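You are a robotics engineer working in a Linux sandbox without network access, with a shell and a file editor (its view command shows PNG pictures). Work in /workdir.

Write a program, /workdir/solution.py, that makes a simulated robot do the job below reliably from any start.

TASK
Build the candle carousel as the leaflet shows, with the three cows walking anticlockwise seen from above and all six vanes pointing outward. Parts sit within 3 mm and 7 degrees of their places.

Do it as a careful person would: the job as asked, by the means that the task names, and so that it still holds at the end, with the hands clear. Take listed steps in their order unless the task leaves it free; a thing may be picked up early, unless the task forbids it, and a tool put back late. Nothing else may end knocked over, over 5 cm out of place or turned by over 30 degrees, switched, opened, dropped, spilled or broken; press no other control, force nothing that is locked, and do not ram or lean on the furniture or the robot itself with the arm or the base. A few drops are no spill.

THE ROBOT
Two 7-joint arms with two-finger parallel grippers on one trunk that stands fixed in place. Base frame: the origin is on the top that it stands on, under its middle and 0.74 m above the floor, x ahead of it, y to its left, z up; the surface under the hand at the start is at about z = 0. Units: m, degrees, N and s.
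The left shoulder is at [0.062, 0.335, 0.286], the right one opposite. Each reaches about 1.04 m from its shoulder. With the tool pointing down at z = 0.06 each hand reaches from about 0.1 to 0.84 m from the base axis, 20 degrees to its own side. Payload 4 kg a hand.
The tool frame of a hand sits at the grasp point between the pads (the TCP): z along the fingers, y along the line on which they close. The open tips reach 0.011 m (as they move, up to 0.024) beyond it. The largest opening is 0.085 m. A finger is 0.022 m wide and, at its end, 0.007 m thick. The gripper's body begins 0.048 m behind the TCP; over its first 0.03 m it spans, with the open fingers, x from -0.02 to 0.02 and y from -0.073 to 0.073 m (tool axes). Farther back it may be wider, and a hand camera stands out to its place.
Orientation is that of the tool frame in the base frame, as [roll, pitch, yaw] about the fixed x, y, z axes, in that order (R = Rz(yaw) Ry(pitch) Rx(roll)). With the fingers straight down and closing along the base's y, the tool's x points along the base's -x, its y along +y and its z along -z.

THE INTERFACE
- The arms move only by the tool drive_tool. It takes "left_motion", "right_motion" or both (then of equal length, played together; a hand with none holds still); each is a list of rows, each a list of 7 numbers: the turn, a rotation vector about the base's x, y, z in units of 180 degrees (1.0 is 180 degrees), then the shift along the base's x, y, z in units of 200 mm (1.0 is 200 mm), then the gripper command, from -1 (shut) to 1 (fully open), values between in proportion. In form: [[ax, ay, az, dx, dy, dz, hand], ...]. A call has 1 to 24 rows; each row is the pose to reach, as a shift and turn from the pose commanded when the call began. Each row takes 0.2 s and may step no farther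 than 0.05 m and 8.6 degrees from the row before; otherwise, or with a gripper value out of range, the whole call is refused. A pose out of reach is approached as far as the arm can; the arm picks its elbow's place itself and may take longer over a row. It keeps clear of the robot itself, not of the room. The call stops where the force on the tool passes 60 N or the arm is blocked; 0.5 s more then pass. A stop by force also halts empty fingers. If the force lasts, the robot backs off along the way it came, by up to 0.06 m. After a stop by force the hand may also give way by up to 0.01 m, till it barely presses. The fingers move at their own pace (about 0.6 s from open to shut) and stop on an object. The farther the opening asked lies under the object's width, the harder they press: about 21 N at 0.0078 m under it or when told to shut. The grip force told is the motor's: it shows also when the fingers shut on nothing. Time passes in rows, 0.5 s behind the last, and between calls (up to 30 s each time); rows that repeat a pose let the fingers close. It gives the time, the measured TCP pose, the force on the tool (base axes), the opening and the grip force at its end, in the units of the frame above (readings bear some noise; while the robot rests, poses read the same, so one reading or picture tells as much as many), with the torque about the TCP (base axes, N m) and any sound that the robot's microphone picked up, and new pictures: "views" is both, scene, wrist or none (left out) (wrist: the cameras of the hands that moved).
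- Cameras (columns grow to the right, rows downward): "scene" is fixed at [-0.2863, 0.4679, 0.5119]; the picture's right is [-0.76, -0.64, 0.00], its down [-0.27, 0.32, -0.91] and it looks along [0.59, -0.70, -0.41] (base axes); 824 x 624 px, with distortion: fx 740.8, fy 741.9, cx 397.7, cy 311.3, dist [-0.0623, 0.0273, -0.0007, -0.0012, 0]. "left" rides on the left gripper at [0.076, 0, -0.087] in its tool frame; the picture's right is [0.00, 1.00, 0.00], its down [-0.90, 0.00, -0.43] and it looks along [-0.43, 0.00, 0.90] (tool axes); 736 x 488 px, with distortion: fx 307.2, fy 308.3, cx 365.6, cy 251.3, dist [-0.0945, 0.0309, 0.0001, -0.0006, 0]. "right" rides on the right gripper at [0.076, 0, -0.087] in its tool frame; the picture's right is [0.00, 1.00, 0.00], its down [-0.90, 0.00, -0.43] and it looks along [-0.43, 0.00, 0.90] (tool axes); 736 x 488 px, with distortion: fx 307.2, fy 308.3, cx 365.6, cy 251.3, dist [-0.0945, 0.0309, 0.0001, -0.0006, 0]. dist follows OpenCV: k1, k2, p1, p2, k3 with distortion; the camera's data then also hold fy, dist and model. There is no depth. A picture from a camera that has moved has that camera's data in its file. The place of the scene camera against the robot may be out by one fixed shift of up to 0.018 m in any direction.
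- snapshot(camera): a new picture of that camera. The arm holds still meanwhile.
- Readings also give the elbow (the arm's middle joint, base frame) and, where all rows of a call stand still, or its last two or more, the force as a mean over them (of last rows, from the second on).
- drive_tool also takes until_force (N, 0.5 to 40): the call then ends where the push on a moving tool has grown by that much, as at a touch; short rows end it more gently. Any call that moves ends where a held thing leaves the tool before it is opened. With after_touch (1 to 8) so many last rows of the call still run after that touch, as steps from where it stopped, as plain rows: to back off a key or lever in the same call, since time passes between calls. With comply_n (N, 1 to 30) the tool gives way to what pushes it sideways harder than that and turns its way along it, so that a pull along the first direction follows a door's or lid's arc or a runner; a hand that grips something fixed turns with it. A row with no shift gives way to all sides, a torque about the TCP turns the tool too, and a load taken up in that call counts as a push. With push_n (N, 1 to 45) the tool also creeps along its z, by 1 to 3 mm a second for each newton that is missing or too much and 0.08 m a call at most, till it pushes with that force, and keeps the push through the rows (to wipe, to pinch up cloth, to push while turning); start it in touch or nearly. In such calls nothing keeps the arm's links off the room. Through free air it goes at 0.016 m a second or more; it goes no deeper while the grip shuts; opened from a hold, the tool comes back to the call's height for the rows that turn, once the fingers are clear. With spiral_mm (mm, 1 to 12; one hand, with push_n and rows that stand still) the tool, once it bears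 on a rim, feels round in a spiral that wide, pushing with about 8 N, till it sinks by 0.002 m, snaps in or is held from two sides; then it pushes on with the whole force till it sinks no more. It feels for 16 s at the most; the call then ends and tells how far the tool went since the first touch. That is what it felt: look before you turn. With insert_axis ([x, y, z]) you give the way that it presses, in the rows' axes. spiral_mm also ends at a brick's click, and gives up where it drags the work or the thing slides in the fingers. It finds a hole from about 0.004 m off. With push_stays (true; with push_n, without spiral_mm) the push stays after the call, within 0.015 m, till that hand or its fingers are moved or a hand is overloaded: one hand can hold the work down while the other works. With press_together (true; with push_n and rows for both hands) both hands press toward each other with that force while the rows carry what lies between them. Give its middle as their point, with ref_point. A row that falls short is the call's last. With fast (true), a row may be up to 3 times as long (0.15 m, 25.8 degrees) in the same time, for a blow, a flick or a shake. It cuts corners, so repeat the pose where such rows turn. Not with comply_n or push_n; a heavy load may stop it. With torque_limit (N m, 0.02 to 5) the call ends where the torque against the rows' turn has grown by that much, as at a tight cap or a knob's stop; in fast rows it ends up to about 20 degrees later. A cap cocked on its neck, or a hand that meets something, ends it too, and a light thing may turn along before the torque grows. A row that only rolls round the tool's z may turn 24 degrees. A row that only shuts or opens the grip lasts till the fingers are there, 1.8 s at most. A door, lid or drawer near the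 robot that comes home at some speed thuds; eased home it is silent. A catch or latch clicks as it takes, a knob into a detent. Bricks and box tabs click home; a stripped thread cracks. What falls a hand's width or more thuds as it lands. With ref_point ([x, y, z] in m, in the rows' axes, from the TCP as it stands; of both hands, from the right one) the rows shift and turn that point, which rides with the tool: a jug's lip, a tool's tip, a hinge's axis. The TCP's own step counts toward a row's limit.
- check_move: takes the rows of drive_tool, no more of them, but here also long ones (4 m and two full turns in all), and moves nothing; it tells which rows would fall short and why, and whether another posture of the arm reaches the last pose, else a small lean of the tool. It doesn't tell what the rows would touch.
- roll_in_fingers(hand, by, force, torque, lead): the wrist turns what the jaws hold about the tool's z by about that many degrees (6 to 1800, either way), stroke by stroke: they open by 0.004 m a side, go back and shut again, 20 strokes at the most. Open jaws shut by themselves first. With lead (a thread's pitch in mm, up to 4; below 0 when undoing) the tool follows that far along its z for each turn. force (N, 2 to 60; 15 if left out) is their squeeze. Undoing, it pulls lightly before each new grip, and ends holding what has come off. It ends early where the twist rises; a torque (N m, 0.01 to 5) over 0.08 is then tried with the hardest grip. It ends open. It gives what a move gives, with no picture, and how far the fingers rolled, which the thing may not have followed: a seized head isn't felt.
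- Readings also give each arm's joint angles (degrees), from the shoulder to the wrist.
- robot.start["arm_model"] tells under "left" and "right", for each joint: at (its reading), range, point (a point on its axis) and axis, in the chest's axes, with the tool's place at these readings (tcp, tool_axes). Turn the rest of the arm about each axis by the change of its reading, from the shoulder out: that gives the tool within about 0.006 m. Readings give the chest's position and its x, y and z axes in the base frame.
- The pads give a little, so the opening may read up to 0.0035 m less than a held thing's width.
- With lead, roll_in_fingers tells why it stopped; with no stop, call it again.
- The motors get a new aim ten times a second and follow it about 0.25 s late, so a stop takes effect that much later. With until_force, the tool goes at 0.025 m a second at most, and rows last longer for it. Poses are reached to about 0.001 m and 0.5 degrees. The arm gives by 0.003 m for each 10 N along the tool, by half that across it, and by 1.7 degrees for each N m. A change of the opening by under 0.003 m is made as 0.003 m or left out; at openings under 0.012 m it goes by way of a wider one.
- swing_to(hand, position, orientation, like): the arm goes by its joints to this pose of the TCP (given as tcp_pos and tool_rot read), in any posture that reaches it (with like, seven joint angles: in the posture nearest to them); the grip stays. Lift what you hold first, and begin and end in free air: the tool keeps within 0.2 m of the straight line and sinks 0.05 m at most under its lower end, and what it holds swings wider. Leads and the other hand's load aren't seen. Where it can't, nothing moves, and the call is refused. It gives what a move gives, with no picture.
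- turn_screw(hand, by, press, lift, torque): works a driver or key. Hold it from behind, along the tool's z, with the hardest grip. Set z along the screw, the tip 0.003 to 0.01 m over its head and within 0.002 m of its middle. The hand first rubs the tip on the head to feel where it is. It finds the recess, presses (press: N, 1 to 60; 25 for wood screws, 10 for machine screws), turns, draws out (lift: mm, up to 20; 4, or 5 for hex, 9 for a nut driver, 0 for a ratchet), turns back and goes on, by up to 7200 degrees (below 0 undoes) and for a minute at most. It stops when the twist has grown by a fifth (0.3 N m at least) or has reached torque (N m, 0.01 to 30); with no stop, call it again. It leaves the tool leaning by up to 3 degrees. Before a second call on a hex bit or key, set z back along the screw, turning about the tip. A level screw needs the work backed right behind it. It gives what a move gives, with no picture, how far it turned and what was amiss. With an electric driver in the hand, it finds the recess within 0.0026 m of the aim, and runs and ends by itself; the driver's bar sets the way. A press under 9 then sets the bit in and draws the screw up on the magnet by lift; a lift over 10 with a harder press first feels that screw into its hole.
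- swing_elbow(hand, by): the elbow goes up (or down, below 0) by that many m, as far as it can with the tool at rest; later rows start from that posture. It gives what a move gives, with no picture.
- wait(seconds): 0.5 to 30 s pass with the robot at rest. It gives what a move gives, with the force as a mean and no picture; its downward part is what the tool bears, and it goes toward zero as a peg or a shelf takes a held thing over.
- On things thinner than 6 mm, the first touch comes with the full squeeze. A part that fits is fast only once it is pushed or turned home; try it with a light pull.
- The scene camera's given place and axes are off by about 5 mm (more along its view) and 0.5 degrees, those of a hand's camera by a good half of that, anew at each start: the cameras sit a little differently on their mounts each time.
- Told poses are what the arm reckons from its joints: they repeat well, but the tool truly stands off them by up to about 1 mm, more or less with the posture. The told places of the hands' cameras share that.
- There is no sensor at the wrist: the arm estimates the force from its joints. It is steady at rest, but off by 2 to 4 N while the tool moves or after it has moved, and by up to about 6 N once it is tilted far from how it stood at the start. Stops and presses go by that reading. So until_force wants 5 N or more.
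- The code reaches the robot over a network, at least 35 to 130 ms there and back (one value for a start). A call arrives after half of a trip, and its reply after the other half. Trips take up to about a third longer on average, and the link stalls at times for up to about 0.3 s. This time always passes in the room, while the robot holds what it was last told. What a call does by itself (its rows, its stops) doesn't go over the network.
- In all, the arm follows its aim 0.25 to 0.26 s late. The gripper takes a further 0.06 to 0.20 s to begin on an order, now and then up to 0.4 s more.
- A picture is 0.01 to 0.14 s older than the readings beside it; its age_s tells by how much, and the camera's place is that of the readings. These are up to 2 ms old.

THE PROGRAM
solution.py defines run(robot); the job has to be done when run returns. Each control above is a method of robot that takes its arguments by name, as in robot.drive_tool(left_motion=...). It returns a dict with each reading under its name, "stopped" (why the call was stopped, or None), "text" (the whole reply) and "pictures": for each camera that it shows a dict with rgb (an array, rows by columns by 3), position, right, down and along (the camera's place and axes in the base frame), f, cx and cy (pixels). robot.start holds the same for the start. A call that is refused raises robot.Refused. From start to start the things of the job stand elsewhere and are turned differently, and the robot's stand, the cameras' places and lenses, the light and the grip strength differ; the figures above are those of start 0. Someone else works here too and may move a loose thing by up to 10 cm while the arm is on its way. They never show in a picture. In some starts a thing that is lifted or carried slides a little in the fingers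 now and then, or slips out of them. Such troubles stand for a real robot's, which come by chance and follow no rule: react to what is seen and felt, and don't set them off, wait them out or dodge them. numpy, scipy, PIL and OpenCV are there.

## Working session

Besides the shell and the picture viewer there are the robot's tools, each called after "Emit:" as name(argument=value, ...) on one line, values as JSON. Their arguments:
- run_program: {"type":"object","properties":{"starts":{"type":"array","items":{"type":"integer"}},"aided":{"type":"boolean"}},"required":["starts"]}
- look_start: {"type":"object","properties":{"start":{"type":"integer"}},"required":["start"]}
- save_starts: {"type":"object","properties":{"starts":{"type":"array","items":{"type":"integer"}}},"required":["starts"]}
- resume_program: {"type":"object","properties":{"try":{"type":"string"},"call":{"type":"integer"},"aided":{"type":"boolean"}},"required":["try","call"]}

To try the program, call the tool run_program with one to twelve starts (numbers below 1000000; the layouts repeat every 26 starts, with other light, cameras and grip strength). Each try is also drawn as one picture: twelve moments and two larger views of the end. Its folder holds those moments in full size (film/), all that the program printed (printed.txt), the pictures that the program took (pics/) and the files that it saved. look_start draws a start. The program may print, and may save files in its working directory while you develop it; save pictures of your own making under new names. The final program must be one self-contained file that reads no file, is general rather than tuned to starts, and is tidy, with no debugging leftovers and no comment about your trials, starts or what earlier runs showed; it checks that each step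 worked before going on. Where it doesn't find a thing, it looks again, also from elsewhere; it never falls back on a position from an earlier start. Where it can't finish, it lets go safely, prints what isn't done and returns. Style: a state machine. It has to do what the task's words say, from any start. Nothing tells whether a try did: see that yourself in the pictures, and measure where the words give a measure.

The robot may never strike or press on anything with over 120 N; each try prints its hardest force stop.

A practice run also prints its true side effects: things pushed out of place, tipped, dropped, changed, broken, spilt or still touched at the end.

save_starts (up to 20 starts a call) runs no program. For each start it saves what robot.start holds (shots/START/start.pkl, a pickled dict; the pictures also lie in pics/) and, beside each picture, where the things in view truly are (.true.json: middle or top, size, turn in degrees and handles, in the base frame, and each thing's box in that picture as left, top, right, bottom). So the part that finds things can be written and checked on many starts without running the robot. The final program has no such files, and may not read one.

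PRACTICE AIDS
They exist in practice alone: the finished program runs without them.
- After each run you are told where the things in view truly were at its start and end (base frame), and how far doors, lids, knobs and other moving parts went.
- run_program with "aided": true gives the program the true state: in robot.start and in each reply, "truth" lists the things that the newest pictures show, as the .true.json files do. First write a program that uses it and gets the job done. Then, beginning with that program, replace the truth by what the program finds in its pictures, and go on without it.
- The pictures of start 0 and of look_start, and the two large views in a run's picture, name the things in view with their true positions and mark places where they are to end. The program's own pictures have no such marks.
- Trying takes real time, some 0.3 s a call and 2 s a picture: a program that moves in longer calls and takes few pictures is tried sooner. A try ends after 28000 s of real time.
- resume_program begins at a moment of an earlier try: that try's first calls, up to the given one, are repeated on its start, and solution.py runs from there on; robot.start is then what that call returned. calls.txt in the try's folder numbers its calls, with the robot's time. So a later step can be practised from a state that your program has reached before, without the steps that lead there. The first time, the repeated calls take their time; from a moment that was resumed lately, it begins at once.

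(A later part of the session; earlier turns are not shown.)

```bash
cd /workdir && wc -l src/*.py dev/*.py
```

```text
   115 src/a_geometry.py
   133 src/b_solids.py
   144 src/c_shapes.py
    99 src/d_parts.py
   190 src/e_vision.py
   180 src/f_colour.py
   194 src/f_find.py
    91 src/g_kinematics.py
   239 src/h_arm.py
   156 src/i_scene.py
   127 src/j_grasps.py
   110 src/k_hand.py
   238 src/l_plan.py
   279 src/m_build.py
    37 dev/base0.py
    17 dev/build.py
    14 dev/crop.py
    31 dev/dims.py
    57 dev/dimshapes.py
    39 dev/draw.py
    29 dev/fake.py
    18 dev/gmm.py
    22 dev/label.py
     9 dev/label2.py
    29 dev/lib.py
    12 dev/mont.py
   143 dev/old_grasps.py
    27 dev/t_fake.py
    18 dev/t_find.py
     5 dev/t_key.py
    18 dev/t_seats.py
     7 dev/t_tones.py
    42 dev/x_close.py
    99 dev/x_dev.py
    18 dev/x_fine.py
    25 dev/x_survey.py
     3 dev/x_where.py
  3014 total
```

```bash
cd /workdir && cat src/m_build.py
```

```text
# ------------------------------------------------------------------ the job, as a state machine

MOST_TROUBLES, MOST_PICKS = 40, 70
UNSEEN = block((0, -1, 0), (0.6, 1, 0.18))
UNSEEN_LEAFLETS = block((0, -1, 0), (0.1, 1, 0.33)).at(shift(0.45 * X) @ turn(Y, 35))
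# Where the cameras stand to see the whole work top: x, y, the heading they look toward, and their lean from straight down.
OUTLOOKS = {"left": [(0.31, 0.2, 15, 15), (0.3, 0, 10, 15), (0.33, 0.04, 90, 20), (0.2, 0.06, 90, 20), (0.29, 0.18, 180, 24), (0.3, 0.03, 180, 25)],
            "right": [(0.3, -0.31, 15, 15), (0.28, -0.12, -15, 15), (0.33, -0.2, -90, 25), (0.21, -0.18, -90, 20), (0.28, -0.08, 180, 24),
                      (0.3, -0.28, 180, 24)]}
PECKS = [0 * X] * 2 + [radius * MM * level(degrees + 60 * radius) for radius in (0.7, 1.3) for degrees in (0, 180, 90, 270)]


class Builder:
    """Each state does one step, checks it and returns the next state."""

    def __init__(self, robot):
        self.link, self.scene = Link(robot), Scene()
        self.hands = left, right = [Hand(self.link, side, self.scene) for side in ("left", "right")]
        left.other, right.other = right, left
        self.planner, self.random = Planner(self.scene, self.hands), np.random.default_rng(0)
        self.plan, self.to_build, self.surveyed = None, True, False
        self.troubles = self.picks = self.passes = self.setbacks = 0

    @property
    def holder(self):
        return next((hand for hand in self.hands if hand.part), None)

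    def run(self, state):
        while state:
            try:
                state = state()
            except Trouble as trouble:
                print(f"Setback: {trouble}.")
                self.troubles += 1
                state = self.recover if self.troubles < MOST_TROUBLES else self.give_up

    # ---- states

    def survey(self):
        """Look over the whole work top, from other places after every setback."""
        scene = self.scene
        views = self.look_around(OUTLOOKS)
        if not scene.things:
            scene.find_room(views)
        back, middle = scene.of(LEAFLET)[0].place[:2, 3]
        views += self.look_around({"right": [(back - 0.05, scene.wall + 0.12, 180, 5), (back - 0.12, scene.wall + 0.14, 90, 0)],
                                   "left": [(back - 0.05, 0.2, 180, 5), (back - 0.04, middle, 180, 5)]})
        scene.take_stock(views)
        self.surveyed = True
        return self.choose

    def choose(self):
        if not self.scene.open_seats():
            return self.finish if self.surveyed else self.survey
        if self.picks >= MOST_PICKS:
            return self.give_up
        self.plan = self.planner.next_pick()
        if not self.plan:
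            raise Trouble(f"no {self.scene.open_seats()[0].kind.name} can be reached")
        return self.pick

    def pick(self):
        _, hand, part, grasp, posture, self.to_build = self.plan
        self.picks, self.passes, self.setbacks, self.surveyed = self.picks + 1, 0, 0, False
        hand.other.park()
        hand.bring(posture, grasp.openings[0])
        before = part.place
        self.sight(part, Belief(part.place, 3, 1.5 * MM, shift(part.middle)), [hand.look()])
        distance, angle = difference(before @ grasp.tools[0], part.place @ grasp.tools[0])
        if distance > 5 * MM or angle > 10 or not np.isfinite(grasp.strain(part.place, self.scene.solids(part).grown(-MM), 80)[0]):
            return self.choose
        tool = part.place @ grasp.tools[0]
        self.planner.tried.append(tool)
        hand.reach(tool @ shift(-STAND_OFF * Z))
        hand.reach(tool)
        hand.shut(grasp)
        hand.hold(part, grasp)
        hand.leave(Z, 0.03)
        return self.examine

    def examine(self):
        """See how the part sits in the fingers, and choose what to do with it."""
        hand = self.holder
        self.sight_held([hand.look()])
        if self.to_build and self.setbacks < 3:
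            self.plan = self.planner.fitting(hand, hand.part, hand.grasp)
            if self.plan:
                return self.carry
            self.plan = self.planner.passing(hand) if self.passes < 4 else None
            if self.plan:
                return self.pass_on
        return self.lay_down

    def pass_on(self):
        """Give the part to the other hand, which takes it in a better way."""
        giver, (_, grasp, giving, taking) = self.holder, self.plan
        taker, part = giver.other, giver.part
        self.passes += 1
        if giver.route(giving, giver.surroundings()) is None:
            taker.park()
        giver.go(giving)
        taker.bring(taking, grasp.openings[0])
        self.sight_held([giver.look(), taker.look()])
        taker.reach(part.place @ grasp.tools[0] @ shift(-0.03 * Z))
        views = [taker.look(), giver.look()]
        fit([part], [Belief(part.place, 3, 1.5 * MM, shift(part.middle))], views, self.scene.others(part), ROUGH, views[1:])
        giver.hold(part, giver.grasp)
        taker.reach(part.place @ grasp.tools[0])
        taker.shut(grasp)
        taker.hold(part, grasp)
        giver.let_go()
        giver.back_off()
        return self.examine

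    def carry(self):
        """Bring the part over its seat, and the other hand's camera beside it."""
        hand, (_, seat, same, grasp, posture) = self.holder, self.plan
        hand.grasp = grasp
        hand.other.park()
        hand.go(posture)
        hand.other.set_fingers(0.02)
        hand.other.go(self.planner.lookout(hand, seat))
        self.sight_held([hand.look(), hand.other.look()])
        if not np.isfinite(hand.grasp.strain(self.scene.goal(seat) @ same, self.scene.solids(hand.part).grown(-MM))[0]):
            raise Trouble(f"the {hand.part.kind.name} has shifted in the fingers")
        hand.reach(shift(2 * HOVER * Z) @ self.scene.mouths(seat)[0] @ same @ hand.grasp.tools[0])
        return self.insert

    def insert(self):
        hand, seat = self.holder, self.plan.seat
        for gate in range(len(self.scene.mouths(seat))):
            if not any(self.enter(gate, aside) for aside in PECKS):
                raise Trouble(f"the {hand.part.kind.name} does not go in")
        return self.release

    def release(self):
        hand, seat = self.holder, self.plan.seat
        part = hand.part
        hand.let_go()
        hand.back_off()
        self.measure(part, seat, ROUGH)
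        if not self.scene.sits(part, seat):
            raise Trouble(f"the {part.kind.name} does not sit in its place")
        self.scene.built[seat] = part
        return self.choose

    def lay_down(self):
        hand = self.holder
        part, self.plan = hand.part, self.planner.resting(hand)
        if not self.plan:
            raise Trouble(f"there is no room for the {part.kind.name}")
        hand.other.park()
        hand.go(self.plan.posture)
        self.sight_held([hand.look()])
        hand.reach(shift(6 * MM * Z) @ self.plan.place @ hand.grasp.tools[0])
        hand.lower(9 * MM, 4)
        hand.let_go()
        hand.back_off()
        self.sight(part, Belief(part.place, 10, 3 * MM, shift(part.middle)), [hand.look()])
        return self.choose

    def recover(self):
        """Get both hands clear, then go on with the part that is still held or look at everything afresh."""
        self.setbacks += 1
        for hand in sorted(self.hands, key=lambda hand: hand is self.holder):
            hand.aim = hand.tool
            if hand.part and self.setbacks > 5:
                hand.put_down()
            if not hand.part and hand.opening == 0:
                hand.set_fingers(hand.width + 0.01)
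            if clearance(hand.hand(), hand.tool, hand.surroundings())[0] < 0.012:
                hand.leave(Z if hand.part or self.setbacks % 2 == 0 else -hand.tool[:3, 2], 0.03)
        if self.holder:
            return self.examine if self.setbacks < 4 else self.lay_down
        return self.survey

    def finish(self):
        for hand in self.hands:
            hand.park()
        print("The carousel is built.")

    def give_up(self):
        for hand in self.hands:
            with contextlib.suppress(Trouble):
                hand.aim = hand.tool
                if hand.part:
                    hand.put_down()
                hand.set_fingers(hand.width + 0.01)
                hand.back_off()
                hand.park()
        missing = collections.Counter(seat.kind.name for seat in itertools.chain(*STEPS) if seat not in self.scene.built)
        print("Not built in:", ", ".join(f"{count} x {name}" for name, count in missing.items()) or "nothing, but the last check failed")

    # ---- what the states share

    def look_around(self, outlooks):
        views, unseen = [], UNSEEN if self.scene.things else UNSEEN + UNSEEN_LEAFLETS
        for side, spots in outlooks.items():
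            hand = next(hand for hand in self.hands if hand.side == side)
            hand.other.park(unseen)
            spots = spots + self.random.uniform(-1, 1, (len(spots), 4)) * [0.03, 0.03, 20, 4] * min(self.troubles, 1)
            tools = [shift((x, y, 0.35)) @ frame(-Z, -level(toward)) @ turn(Y, -lean) @ turn(Z, 90) @ inverse(CAMERA) for x, y, toward, lean in spots]
            world = hand.surroundings() + unseen
            tools = [tool for tool in tools if clearance(hand_solids(OPEN), tool, world)[0] > 0.005]
            while tools:
                options = [(costs[0] + 0.3 * np.abs(q[0] - hand.joints).max(), k, q[0])
                           for k, (q, costs) in enumerate(hand.postures(tool, world) for tool in tools) if len(q)]
                found = cheapest(options, len(options), lambda option: hand.route(option[2], world))
                if not found:
                    break
                del tools[found[1]]
                hand.bring(found[2], OPEN, unseen)
                views.append(hand.look())
        return views

    def sight(self, part, belief, views):
        """Find a part near its believed place, and make sure that it is not the other way round."""
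        others = self.scene.others(part)
        found = recognise(part.kind, belief, views, others)
        for twin in part.kind.twins if found and not self.holder else ():
            rival = recognise(part.kind, Belief(found.place @ twin, 4, 1.5 * MM, shift(found.middle)), views, others, 300)
            found = rival if merit(rival) > merit(found) + 0.15 else found
        if not found or found.support < 0.4 or found.cover < 0:
            raise Trouble(f"the {part.kind.name} is not where it was expected")
        part.place = found.place

    def sight_held(self, views):
        hand, doubt = self.holder, 1 + self.setbacks
        pads = hand.tool @ shift((tip_reach(hand.width) - 5 * MM) * Z)
        self.sight(hand.part, Belief(hand.part.place, doubt * np.array([2, 8, 2]), doubt * MM * np.array([2, 0.5, 2]), pads), views)
        hand.hold(hand.part, hand.grasp)

    def measure(self, part, seat, stages):
        """Fit a part and what it is to go onto to the pictures of both hands."""
        views = [hand.look() for hand in sorted(self.hands, key=lambda hand: norm(hand.tool[:3, 3] - part.middle))]
        carriers = [self.scene.parent(seat)] + (self.scene.of(PLATTER) if seat.kind is CROSSBAR else [])
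        before = [thing.place for thing in carriers]
        beliefs = [Belief(part.place, 3, 1.5 * MM, shift(part.middle))]
        beliefs += [Belief(thing.place, (0.2, 0.2, 1) if thing.kind is BASE else (1, 1, 5), MM) for thing in carriers]
        support = fit([part] + carriers, beliefs, views, self.scene.others(part, *carriers), stages, views[1:])
        for thing, place in zip(carriers, before):
            self.scene.carry_along(thing, place, *carriers)
        if self.holder:
            self.holder.hold(part, self.holder.grasp)
        if min(support) < 0.35:
            raise Trouble(f"the {part.kind.name} and its seat cannot be made out")

    def line_up(self, gate, aside):
        """Steer the held part to just over a mouth. Each move scatters a little, so the aim is the mean of what the looks ask for."""
        hand, (_, seat, same, _, _), looks = self.holder, self.plan, 0
        for attempt in range(6):
            self.measure(hand.part, seat, FINE if attempt else ROUGH)
            wanted, place = shift(HOVER * Z + aside) @ self.scene.mouths(seat)[gate], hand.part.place @ inverse(same)
            miss = apply(wanted, seat.corners) - apply(place, seat.corners)
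            off = norm(miss[:, :2]).max()
            if attempt and off < (0.3 + 0.05 * attempt) * MM and abs(miss[0, 2]) < 2 * MM and difference(wanted, place)[1] < 1.2 or attempt == 5:
                return
            looks = looks + 1 if off < MM and abs(miss[0, 2]) < 2 * MM else 1
            hand.hop(between(hand.aim, wanted @ inverse(place) @ hand.aim, 1 / looks))

    def enter(self, gate, aside):
        """One attempt to lower the held part into a mouth; if it stops on the rim, it is lifted again."""
        hand, (_, seat, same, _, _) = self.holder, self.plan
        self.line_up(gate, aside)
        mouths, start = self.scene.mouths(seat), hand.aim
        depth = seat.depth if gate == len(mouths) - 1 else 8 * MM
        hand.lower(HOVER + depth + (4 * MM if gate == len(mouths) - 1 else 0), 5)
        if mouths[gate][2, 3] - (hand.part.place @ inverse(same))[2, 3] > depth - 1.5 * MM:
            hand.slide(shift(1.5 * MM * Z) @ hand.aim)
            return True
        hand.slide(start, 3 * MM)
        return False


def run(robot):
    builder = Builder(robot)
    builder.run(builder.survey)
```

```bash
cd /workdir && cat src/a_geometry.py src/b_solids.py src/c_shapes.py src/d_parts.py
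```

```text
import collections
import contextlib
import functools
import itertools
import math

import cv2
import numpy as np
from scipy import ndimage
from scipy.optimize import least_squares
from scipy.spatial import ConvexHull, cKDTree
from scipy.spatial.transform import Rotation

MM = 0.001
X, Y, Z = np.eye(3)


# ------------------------------------------------------------------ rigid motions

def unit(v):
    v = np.asarray(v, float)
    return v / np.maximum(np.linalg.norm(v, axis=-1, keepdims=True), 1e-12)


def norm(v):
    return np.linalg.norm(v, axis=-1)


def pose(rotation=None, position=(0, 0, 0)):
    out = np.eye(4)
    if rotation is not None:
        out[:3, :3] = rotation
    out[:3, 3] = position
    return out


def shift(position):
    return pose(None, position)


def turn(axis, degrees):
    return pose(Rotation.from_rotvec(unit(axis) * math.radians(degrees)).as_matrix())


def twist(step):
    """The motion made of a rotation vector and a shift."""
    return pose(cv2.Rodrigues(np.array(step[:3], float))[0], step[3:6])


def twists(steps):
    out = np.tile(np.eye(4), (len(steps), 1, 1))
    out[:, :3, :3], out[:, :3, 3] = Rotation.from_rotvec(steps[:, :3]).as_matrix(), steps[:, 3:]
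    return out


def about(point, motion):
    """The motion carried out about a point instead of the origin."""
    return shift(point) @ motion @ shift(-np.asarray(point))


def frame(z, x, position=(0, 0, 0)):
    """The pose with this z axis and an x axis as near to the given one as can be."""
    z = unit(z)
    x = unit(x - z * np.dot(x, z))
    return pose(np.stack([x, np.cross(z, x), z], 1), position)


def inverse(t):
    return pose(t[:3, :3].T, -t[:3, :3].T @ t[:3, 3])


def apply(t, points):
    return np.asarray(points) @ t[:3, :3].T + t[:3, 3]


def rotation_vector(t):
    return Rotation.from_matrix(t[..., :3, :3]).as_rotvec()


def angle_between(a, b):
    return math.degrees(math.acos(np.clip(np.dot(unit(a), unit(b)), -1, 1)))


def difference(a, b):
    """Distance and angle in degrees between two poses."""
    return norm(a[:3, 3] - b[:3, 3]), math.degrees(norm(rotation_vector(a @ inverse(b))))


def between(a, b, share):
    step = rotation_vector(b @ inverse(a)) * share
    return pose(cv2.Rodrigues(step)[0] @ a[:3, :3], a[:3, 3] + share * (b[:3, 3] - a[:3, 3]))


def heading(direction):
    return math.degrees(math.atan2(direction[1], direction[0]))


def level(degrees):
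    return np.array([math.cos(math.radians(degrees)), math.sin(math.radians(degrees)), 0.0])


def upright(position, degrees=0.0):
    return shift(position) @ turn(Z, degrees)


def align(a, b):
    """The smallest turn that takes direction a to direction b."""
    axis = np.cross(unit(a), unit(b))
    if norm(axis) < 1e-9:
        return np.eye(4) if np.dot(a, b) > 0 else turn(np.cross(a, [0.3, 0.5, 0.8]), 180)
    return turn(axis, angle_between(a, b))


def wrapped(angle, period=360.0):
    return (angle + period / 2) % period - period / 2


# ------------------------------------------------------------------ solids and clearances

class Solids:
    """A set of rounded boxes; it can stand for spheres and capsules too."""

    def __init__(self, poses=(), halves=(), radii=()):
        self.poses = np.reshape(poses, (-1, 4, 4))
        self.halves = np.reshape(halves, (-1, 3))
        self.radii = np.reshape(radii, -1)

    def __add__(self, other):
        return join([self, other])

    def __len__(self):
        return len(self.radii)

    def at(self, t):
        return Solids(t @ self.poses, self.halves, self.radii)

    def grown(self, margin):
        return Solids(self.poses, self.halves, self.radii + margin)

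    def only(self, chosen):
        return Solids(self.poses[chosen], self.halves[chosen], self.radii[chosen])


def join(sets):
    sets = list(sets) or [Solids()]
    return Solids(*(np.concatenate([getattr(s, name) for s in sets]) for name in ("poses", "halves", "radii")))


def block(low, high, radius=0.0):
    low, high = np.array(low, float), np.array(high, float)
    return Solids(shift((low + high) / 2), np.abs(high - low) / 2, radius)


def rod(a, b, radius, across=(0.0, 0.0)):
    """A capsule from a to b; with across, a bar of these half widths, the first along x."""
    a, b = np.array(a, float), np.array(b, float)
    side = X if abs(unit(b - a)[0]) < 0.9 else Y
    return Solids(frame(b - a, side, (a + b) / 2), (*across, norm(b - a) / 2), radius)


def disc(apothem, low, high, sides=12, phase=0.0):
    half = apothem * math.tan(math.pi / sides)
    slab = block((-apothem, -half, low), (apothem, half, high))
    return join(slab.at(turn(Z, phase + 360 * k / sides)) for k in range(sides // 2))


def pair_gaps(pose_a, half_a, pose_b, half_b):
    """The widest separation of two boxes over their likely separating axes, pair by pair."""
    r = pose_a[:, :3, :3].transpose(0, 2, 1) @ pose_b[:, :3, :3]
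    d = np.einsum("nji,nj->ni", pose_a[:, :3, :3], pose_b[:, :3, 3] - pose_a[:, :3, 3])
    on_b = d
    for _ in range(3):
        on_a = np.clip(on_b, -half_a, half_a)
        on_b = d + np.einsum("nij,nj->ni", r, np.clip(np.einsum("nji,nj->ni", r, on_a - d), -half_b, half_b))
    sides = r.transpose(0, 2, 1)
    crossed = np.cross(np.eye(3)[None, :, None], sides[:, None]).reshape(-1, 9, 3)
    axes = np.concatenate([np.broadcast_to(np.eye(3), sides.shape), sides, crossed, (on_b - on_a)[:, None]], 1)
    length = norm(axes)
    gaps = np.abs(axes @ d[..., None]) - np.abs(axes) @ half_a[..., None] - np.abs(axes @ r) @ half_b[..., None]
    return np.where(length > 1e-6, gaps[..., 0] / np.maximum(length, 1e-6), -1.0).max(1)


def gaps_of(poses, solids, world, cap):
    """For n placings of all the solids (n, solids, 4, 4), the least gap to the world, up to cap."""
    least = np.full(len(poses), float(cap))
    if not len(world) or not len(poses):
        return least
    size = (np.abs(poses[..., :3, :3]) @ solids.halves[..., None])[..., 0] + solids.radii[:, None] + cap
    world_size = (np.abs(world.poses[:, :3, :3]) @ world.halves[..., None])[..., 0] + world.radii[:, None]
    low, high = poses[..., :3, 3] - size, poses[..., :3, 3] + size
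    world_low, world_high = world.poses[:, :3, 3] - world_size, world.poses[:, :3, 3] + world_size
    g, w = np.nonzero(((low.min(0)[:, None] < world_high) & (high.max(0)[:, None] > world_low)).all(2))
    n, k = np.nonzero(((low[:, g] < world_high[w]) & (high[:, g] > world_low[w])).all(2))
    for i in range(0, len(n), 20000):
        a, b, c = n[i:i + 20000], g[k[i:i + 20000]], w[k[i:i + 20000]]
        gaps = pair_gaps(poses[a, b], solids.halves[b], world.poses[c], world.halves[c])
        np.minimum.at(least, a, gaps - solids.radii[b] - world.radii[c])
    return least


def clearance(solids, places, world, cap=0.02):
    """The least gap between the world and the solids at each of these places, up to cap."""
    places = np.reshape(places, (-1, 4, 4))
    return gaps_of(places[:, None] @ solids.poses, solids, world, cap)


OPEN = 0.085
CAMERA = shift((0.076, 0, -0.087)) @ turn(Y, -25.55) @ turn(Z, 90)


def tip_reach(opening):
    """How far the finger tips stand beyond the TCP; they swing on links as they open."""
    return math.sqrt(0.0575 ** 2 - (opening / 2 - 0.0057) ** 2) - 0.033


def pad_solids(opening):
    h, tip = opening / 2, tip_reach(opening)
    pad = block((-0.011, h, tip - 0.0375), (0.011, h + 0.0075, tip))
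    return pad + pad.at(turn(Z, 180))


def finger_solids(opening):
    h, tip = opening / 2, tip_reach(opening)
    crank = (0, 0.055 + 0.17 * h, -0.064 - 0.55 * h)
    finger = join([block((-0.0195, h + 0.001, tip - 0.058), (0.0195, h + 0.016, tip - 0.0375)),
                   rod((0, h + 0.009, tip - 0.042), (0, h + 0.026, tip - 0.051), 0.006, (0.009, 0.001)),
                   rod((0, h + 0.026, tip - 0.051), crank, 0.007, (0.012, 0.001)),
                   rod((0, 0.013, -0.078), (0, h + 0.008, tip - 0.048), 0.006, (0.014, 0.0)),
                   rod((0, 0.03, -0.084), crank, 0.008, (0.008, 0.001))])
    return pad_solids(opening) + finger + finger.at(turn(Z, 180))


PALM = join([rod((0, 0, -0.108), (0, 0, -0.27), 0.043),
             block((-0.02, -0.036, -0.1), (0.02, 0.036, -0.066), 0.003),
             block((-0.047, -0.018, -0.124), (-0.03, 0.018, -0.082), 0.002),
             block((-0.013, -0.013, -0.027), (0.013, 0.013, 0.0), 0.002).at(CAMERA),
             rod((0.03, 0, -0.124), (0.075, 0, -0.102), 0.008),
             block((0.03, -0.036, -0.158), (0.062, 0.036, -0.152), 0.011)])


@functools.lru_cache(256)
def hand_solids(opening):
    return finger_solids(opening) + PALM


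TABLE = block((-1, -2, -0.2), (2, 2, 0))
TRUNK = join([disc(0.052, 0, 0.085, 8), block((-0.125, -0.027, 0.08), (0.078, 0.027, 0.118)),
              rod((0, 0, 0.1), (-0.2, 0, 0.72), 0.028), rod((-0.2, 0, 0.72), (-0.1, 0, 0.86), 0.08)])


# ------------------------------------------------------------------ shapes as the cameras see them

TOP, LIGHT, DARK, BROWN, RED, HIDE, GREEN, WHITE = range(8)


def polygon(apothem, sides, centre=(0, 0), phase=0.0):
    """The corners of a regular polygon with a flat toward the phase angle."""
    a = np.radians(phase) + (np.arange(sides) + 0.5) * 2 * np.pi / sides
    return np.array(centre) + np.stack([np.cos(a), np.sin(a)], 1) * apothem / math.cos(math.pi / sides)


def circle(radius, sides=24, centre=(0, 0)):
    return polygon(radius * (1 - (math.pi / sides) ** 2 / 6), sides, centre)


def oblong(half_x, half_y, corner=0.0):
    signs = np.array([(1, 1), (-1, 1), (-1, -1), (1, -1)])
    if not corner:
        return signs * [half_x, half_y]
    a = np.radians(90 * np.arange(4)[:, None] + np.linspace(0, 90, 5))
    return (signs[:, None] * [half_x - corner, half_y - corner] + corner * np.stack([np.cos(a), np.sin(a)], 2)).reshape(-1, 2)


def flat(outline, z):
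    """An outline in millimetres as points in metres at a height."""
    return MM * np.column_stack([outline, np.full(len(outline), z)])


def prism(outline, low, high):
    return np.vstack([flat(outline, low), flat(outline, high)])


def cuboid(x0, x1, y0, y1, z0, z1):
    return MM * np.array(list(itertools.product((x0, x1), (y0, y1), (z0, z1))), float)


def lathe(*profile):
    return np.vstack([flat(circle(radius), z) for radius, z in profile])


def sideways(profile, half):
    """A profile drawn in the x-z plane, given a thickness along y."""
    return prism(np.array(profile, float), -half, half)[:, [0, 2, 1]]


class Hulls:
    """Convex bodies given by their face planes, to find what they hide."""

    def __init__(self, planes, counts):
        self.planes, self.counts = planes, np.asarray(counts, int)
        self.starts = np.cumsum(self.counts) - self.counts

    @classmethod
    def around(cls, solids):
        normals = np.concatenate([solids.poses[:, :3, :3], -solids.poses[:, :3, :3]], 2).transpose(0, 2, 1)
        reach = np.tile(solids.halves + solids.radii[:, None], 2) + np.einsum("nkj,nj->nk", normals, solids.poses[:, :3, 3])
        return cls(np.concatenate([normals, -reach[..., None]], 2).reshape(-1, 4), [6] * len(solids))

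    def hold(self, points):
        return (np.maximum.reduceat(self.planes[:, :3] @ points.T + self.planes[:, 3:], self.starts) < 0).any(0)

    def hide(self, points, eyes, margin):
        """Which points have a body, grown by the margin, between them and the eye."""
        if not len(self.counts) or not len(points):
            return np.zeros(len(points), bool)
        normals, offsets = self.planes[:, :3].astype("f4"), (self.planes[:, 3:] - margin).astype("f4")
        here = normals @ points.T.astype("f4") + offsets
        drop = here - (normals @ np.atleast_2d(eyes).T.astype("f4") + offsets)
        crossing = here / np.where(np.abs(drop) < 1e-9, np.float32(1e-9), drop)
        enter = np.maximum.reduceat(np.where(drop > -1e-9, crossing, 0), self.starts)
        leave = np.minimum.reduceat(np.where(drop > -1e-9, 1, crossing), self.starts)
        return (np.maximum(enter, 0) < np.minimum(leave, 1)).any(0)


class Shape:
    """A thing made of convex coloured pieces, with the outlines of holes and spots on its faces."""

    def __init__(self, pieces, marks=()):
        self.colours, self.pieces = (list(column) for column in zip(*pieces))
        self.points = np.vstack(self.pieces + list(marks))
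        self.middle = (self.points.min(0) + self.points.max(0)) / 2
        self.radius = norm(self.points - self.middle).max()
        edges, sides, planes, triangles, first = [], [], [], [], 0
        for colour, points in pieces:
            hull = ConvexHull(points)
            normals = hull.equations[:, :3]
            for face, corners in enumerate(hull.simplices):
                triangles.append((points[corners], normals[face], colour))
                for k, other in enumerate(hull.neighbors[face]):
                    if other > face and normals[face] @ normals[other] < 1 - 1e-7:
                        edges.append(first + np.delete(corners, k))
                        sides.append(normals[[face, other]])
            planes.append(hull.equations[np.unique(hull.equations.round(6) + 0.0, axis=0, return_index=True)[1]])
            first += len(points)
        self.sharp = [a @ b < 0.75 for a, b in sides] + [True] * sum(map(len, marks))
        for points in marks:
            normal = unit(np.cross(points[1] - points[0], points[2] - points[1]))
            edges += [(first + k, first + (k + 1) % len(points)) for k in range(len(points))]
            sides += [(normal, normal)] * len(points)
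            first += len(points)
        self.hulls = Hulls(np.vstack(planes), [len(p) for p in planes])
        edges, sides, step = np.array(edges), np.array(sides), 0.2 * MM
        middles = self.points[edges].mean(1)
        seam = np.zeros(len(edges), bool)
        for a, b in (sides.transpose(1, 0, 2), sides.transpose(1, 0, 2)[::-1]):
            onward = middles + 2 * step * unit(b - a * (a * b).sum(1, keepdims=True))
            seam |= self.hulls.hold(onward - step * a) & ~self.hulls.hold(onward + step * a) & ((a * b).sum(1) < 0.5)
        self.edges, self.sides, self.sharp = edges[~seam], sides[~seam], np.array(self.sharp)[~seam]
        self.triangles = [np.array(column) for column in zip(*triangles)]

    def outline(self, eye, spacing):
        """Points on the edges that face the eye, as (edge, share of the way along it)."""
        ends = self.points[self.edges]
        sight = unit(eye - ends.mean(1))
        facing = np.einsum("nkj,nj->nk", self.sides, sight)
        shown = np.flatnonzero((facing.max(1) > 0) & ((facing.min(1) <= 0) | self.sharp & (facing.min(1) > 0.12)))
        run = np.cumsum(norm(np.cross(ends[shown, 1] - ends[shown, 0], sight[shown])))
        steps = np.arange(spacing / 2, run[-1], spacing)
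        k = np.searchsorted(run, steps)
        return shown[k], 1 - (run[k] - steps) / np.diff(run, prepend=0)[k]

    def patches(self):
        """The outer surface in evenly spread patches: middles, normals, areas, colours and sides they show to."""
        corners, normals, colours = self.triangles
        areas = norm(np.cross(corners[:, 1] - corners[:, 0], corners[:, 2] - corners[:, 0])) / 2
        random, count = np.random.default_rng(0), 8000
        face = np.searchsorted(np.cumsum(areas), (np.arange(count) + 0.5) * areas.sum() / count)
        points = np.einsum("nk,nkj->nj", random.dirichlet((1, 1, 1), count), corners[face])
        outer = ~self.hulls.hold(points + 0.1 * MM * normals[face])
        points, normals, colours = points[outer], normals[face][outer], colours[face][outer]
        traits = np.column_stack([points / self.radius, 0.25 * normals, colours])
        middles = traits[np.linspace(0, len(traits) - 1, 150).astype(int)]
        for _ in range(8):
            member = np.unique(cKDTree(middles).query(traits)[1], return_inverse=True)[1]
            sizes = np.bincount(member)
            middles = np.stack([np.bincount(member, trait) for trait in traits.T], 1) / sizes[:, None]
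        nearest = cKDTree(traits).query(middles)[1]
        points, normals = points[nearest], normals[nearest]
        eyes = unit(np.array(list(itertools.product(range(-3, 4), repeat=3))) + 1e-3)
        shown = [~self.hulls.hide(points + 0.2 * MM * normals, eye, 0) | (normals @ eye < 0) for eye in eyes]
        return points, normals, sizes * areas.sum() / count, colours[nearest], np.array(shown, "f4")


# ------------------------------------------------------------------ the parts of the kit and the things round it

class Kind:
    """What a part looks like and what room it takes, in its own frame, which has z up when it is built in.
    Twins are turns after which it looks much the same."""

    def __init__(self, name, pieces, marks=(), solids=None, symmetry=1, twins=()):
        self.name, self.shape, self.symmetry, self.twins = name, Shape(pieces, marks), symmetry, twins
        self.solids = solids or join(block(points.min(0), points.max(0)) for _, points in pieces)


class Thing:
    """A thing at a place. Support and cover tell how well its edges and its colours fitted when it was found."""

    def __init__(self, kind, place):
        self.kind, self.shape, self.place = kind, kind.shape, place
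        self.support = self.cover = self.score = 0.0

    @property
    def middle(self):
        return apply(self.place, self.shape.middle)

    def solids(self):
        return self.kind.solids.at(self.place)


def spot(x, z, length, height):
    return sideways(circle(1, 12) * [length, height] + [x, z], 6)


def hole(half, sides, x, y, z, phase=0):
    return flat(polygon(half, sides, (x, y), phase), z)


def column(radius, low, high):
    return disc(radius * MM, low * MM, high * MM, 8)


BASE_TOP, SOCKET_RADIUS = 18, 69
BASE = Kind("base", [(DARK, prism(polygon(83, 12), 0, BASE_TOP))],
            [hole(3.25, 8, 0, 0, BASE_TOP)]
            + [mark for r in (SOCKET_RADIUS, -SOCKET_RADIUS) for mark in (
                hole(5.15, 8, r, 0, BASE_TOP), hole(7.5, 8, 0, r, BASE_TOP), flat(circle(12.5, 24, (0, r)), BASE_TOP + 0.3))],
            disc(83 * MM, 0, BASE_TOP * MM), 2)

PLATTER_TOP, SPINDLE_TOP, SLOT_RADIUS = 9.5, 142, 31
PLATTER = Kind("platter", [(LIGHT, prism(circle(49.85, 48), 0, PLATTER_TOP)),
                           (LIGHT, lathe((4, PLATTER_TOP), (4, SPINDLE_TOP - 0.7), (3.3, SPINDLE_TOP)))],
               [apply(turn(Z, a), flat(oblong(3.3, 7.3) + [SLOT_RADIUS, 0], PLATTER_TOP)) for a in (0, 120, 240)],
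               disc(49.5 * MM, 0, PLATTER_TOP * MM) + column(4, -16, SPINDLE_TOP), 3)

COW = Kind("cow", [(HIDE, sideways([(-18.7, 12.3), (10.4, 12.3), (10.4, 28), (-16.7, 28), (-18.7, 26)], 5.75)),
                   (HIDE, sideways([(10.4, 18), (17.7, 19.5), (19.8, 27.3), (16.5, 30.2), (10.4, 28)], 5.75)),
                   (WHITE, sideways([(19.8, 27.3), (23.4, 22.7), (21.2, 18.3), (17.7, 19.5)], 6)),
                   (HIDE, sideways([(-18.3, 2.8), (-14.8, 2.8), (-13.8, 12.3), (-18.7, 12.3)], 5.75)),
                   (HIDE, sideways([(5.6, 2.8), (9.2, 2.8), (10.4, 12.3), (4.6, 12.3)], 5.75)),
                   (GREEN, cuboid(-20.8, 14.2, -6.9, 6.9, 0, 2.8)), (GREEN, cuboid(-7, 7, -3, 3, -9, 0)),
                   (WHITE, spot(-9.7, 20.8, 5.2, 3.9)), (WHITE, spot(2.3, 18.5, 3.8, 3.4))],
           twins=[about(-2 * MM * X, turn(Z, 180))])

PILLAR_SHOULDER = 115
PILLAR = Kind("pillar", [(LIGHT, lathe(*profile)) for profile in (
    ((9, 0), (9, 7), (6.5, 10)), ((6.5, 12), (8.45, 16), (6.5, 20)), ((7, 10), (7, 105)), ((6.5, 95), (8.45, 99), (6.5, 103)),
    ((6.5, 104.5), (9, 107), (9, PILLAR_SHOULDER)), ((4.9, PILLAR_SHOULDER), (4.9, 125), (3.9, 126)),
    ((3.9, -11), (4.9, -10), (4.9, 0)))],
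    solids=column(4.9, -11, 126) + column(7, 20, 95) + column(9, 0, 20) + column(9, 95, PILLAR_SHOULDER), symmetry=0)

CANDLE = Kind("candle", [(RED, lathe((7, -12), (7, 49.5), (6.4, 52), (4.8, 54), (2, 54.6)))], solids=column(7, -12, 56), symmetry=0,
              twins=[about(21 * MM * Z, turn(X, 180))])

CROSSBAR = Kind("crossbar", [(DARK, prism(oblong(82, 12, 5.3), 0, 12))],
                [mark for half, x in ((4.95, 0), (5.6, SOCKET_RADIUS), (5.6, -SOCKET_RADIUS))
                 for mark in (hole(half, 8, x, 0, 12), hole(half, 8, x, 0, 0)[::-1])], symmetry=2)

HUB_TOP, VANE_RADIUS = 25, 19
HUB = Kind("hub", [(RED, prism(polygon(27, 6), 0, HUB_TOP))],
           [apply(turn(Z, a), hole(3.2, 4, VANE_RADIUS, 0, HUB_TOP)) for a in range(0, 360, 60)], disc(27 * MM, 0, HUB_TOP * MM, 6), 6,
           [about(HUB_TOP / 2 * MM * Z, turn(X, 180))])

BLADE = shift((0, 0, 10.2 * MM)) @ turn(X, 28)
VANE = Kind("vane", [(LIGHT, cuboid(-4.9, 33.5, -4.8, 4.8, 0, 12.4)), (LIGHT, cuboid(-3, 3, -3, 3, -8.6, 0)),
                     (LIGHT, apply(BLADE, prism(np.array([(22, 8), (63.9, 18), (71.8, 12), (71.8, -12), (63.9, -18), (22, -8)]), -0.95, 0.95)))],
            solids=join([block((-0.0049, -0.0048, 0), (0.0335, 0.0048, 0.0124)), block((-0.003, -0.003, -0.0086), (0.003, 0.003, 0))]
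                        + [block((x0 * MM, -w * MM, -MM), (x1 * MM, w * MM, MM)).at(BLADE)
                           for x0, x1, w in ((22, 71.8, 9.5), (32, 71.8, 12), (43, 69, 15), (54, 66, 17.5))]),
            twins=[about(9 * MM * Z, turn(X, 180)), about(7 * MM * Z, turn(X, 180))])

TRAY_TOP = 23.7
RACK = Kind("vane rack", [(BROWN, prism(oblong(32, 178, 6.5), 0, TRAY_TOP))], symmetry=2)
CANDLE_TRAY = Kind("candle tray", [(BROWN, prism(oblong(62.6, 60, 6.5), 0, TRAY_TOP))], symmetry=2)
PILLAR_TRAY = Kind("pillar tray", [(BROWN, prism(oblong(50, 23, 6.5), 0, TRAY_TOP))], symmetry=2)
STAND = Kind("platter stand", [(BROWN, prism(oblong(35, 35, 6.5), 0, TRAY_TOP))], [hole(3.25, 8, 0, 0, TRAY_TOP)], symmetry=4)
FRAME = Kind("lantern frame", [(BROWN, apply(turn(Z, a), cuboid(24, 56.5, -56.5, 24, 0, 11.8))) for a in range(0, 360, 90)], symmetry=4)
PANE_RACK = Kind("pane rack", [(BROWN, prism(oblong(100, 45, 6.5), 0, 27))], symmetry=2, solids=join([
    block((-0.1, -0.045, 0), (0.1, 0.045, 0.027)), block((-0.085, -0.04, 0), (0.085, 0.05, 0.135)), block((-0.2, 0.05, 0), (0.2, 0.5, 0.2))]))
LEAFLET = Kind("leaflet", [(WHITE, sideways([(0, 0), (160, 277), (160, 0)], 208))],
               solids=block((0, -0.21, -0.01), (0.12, 0.21, 0.325)).at(turn(Y, 30)))
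```

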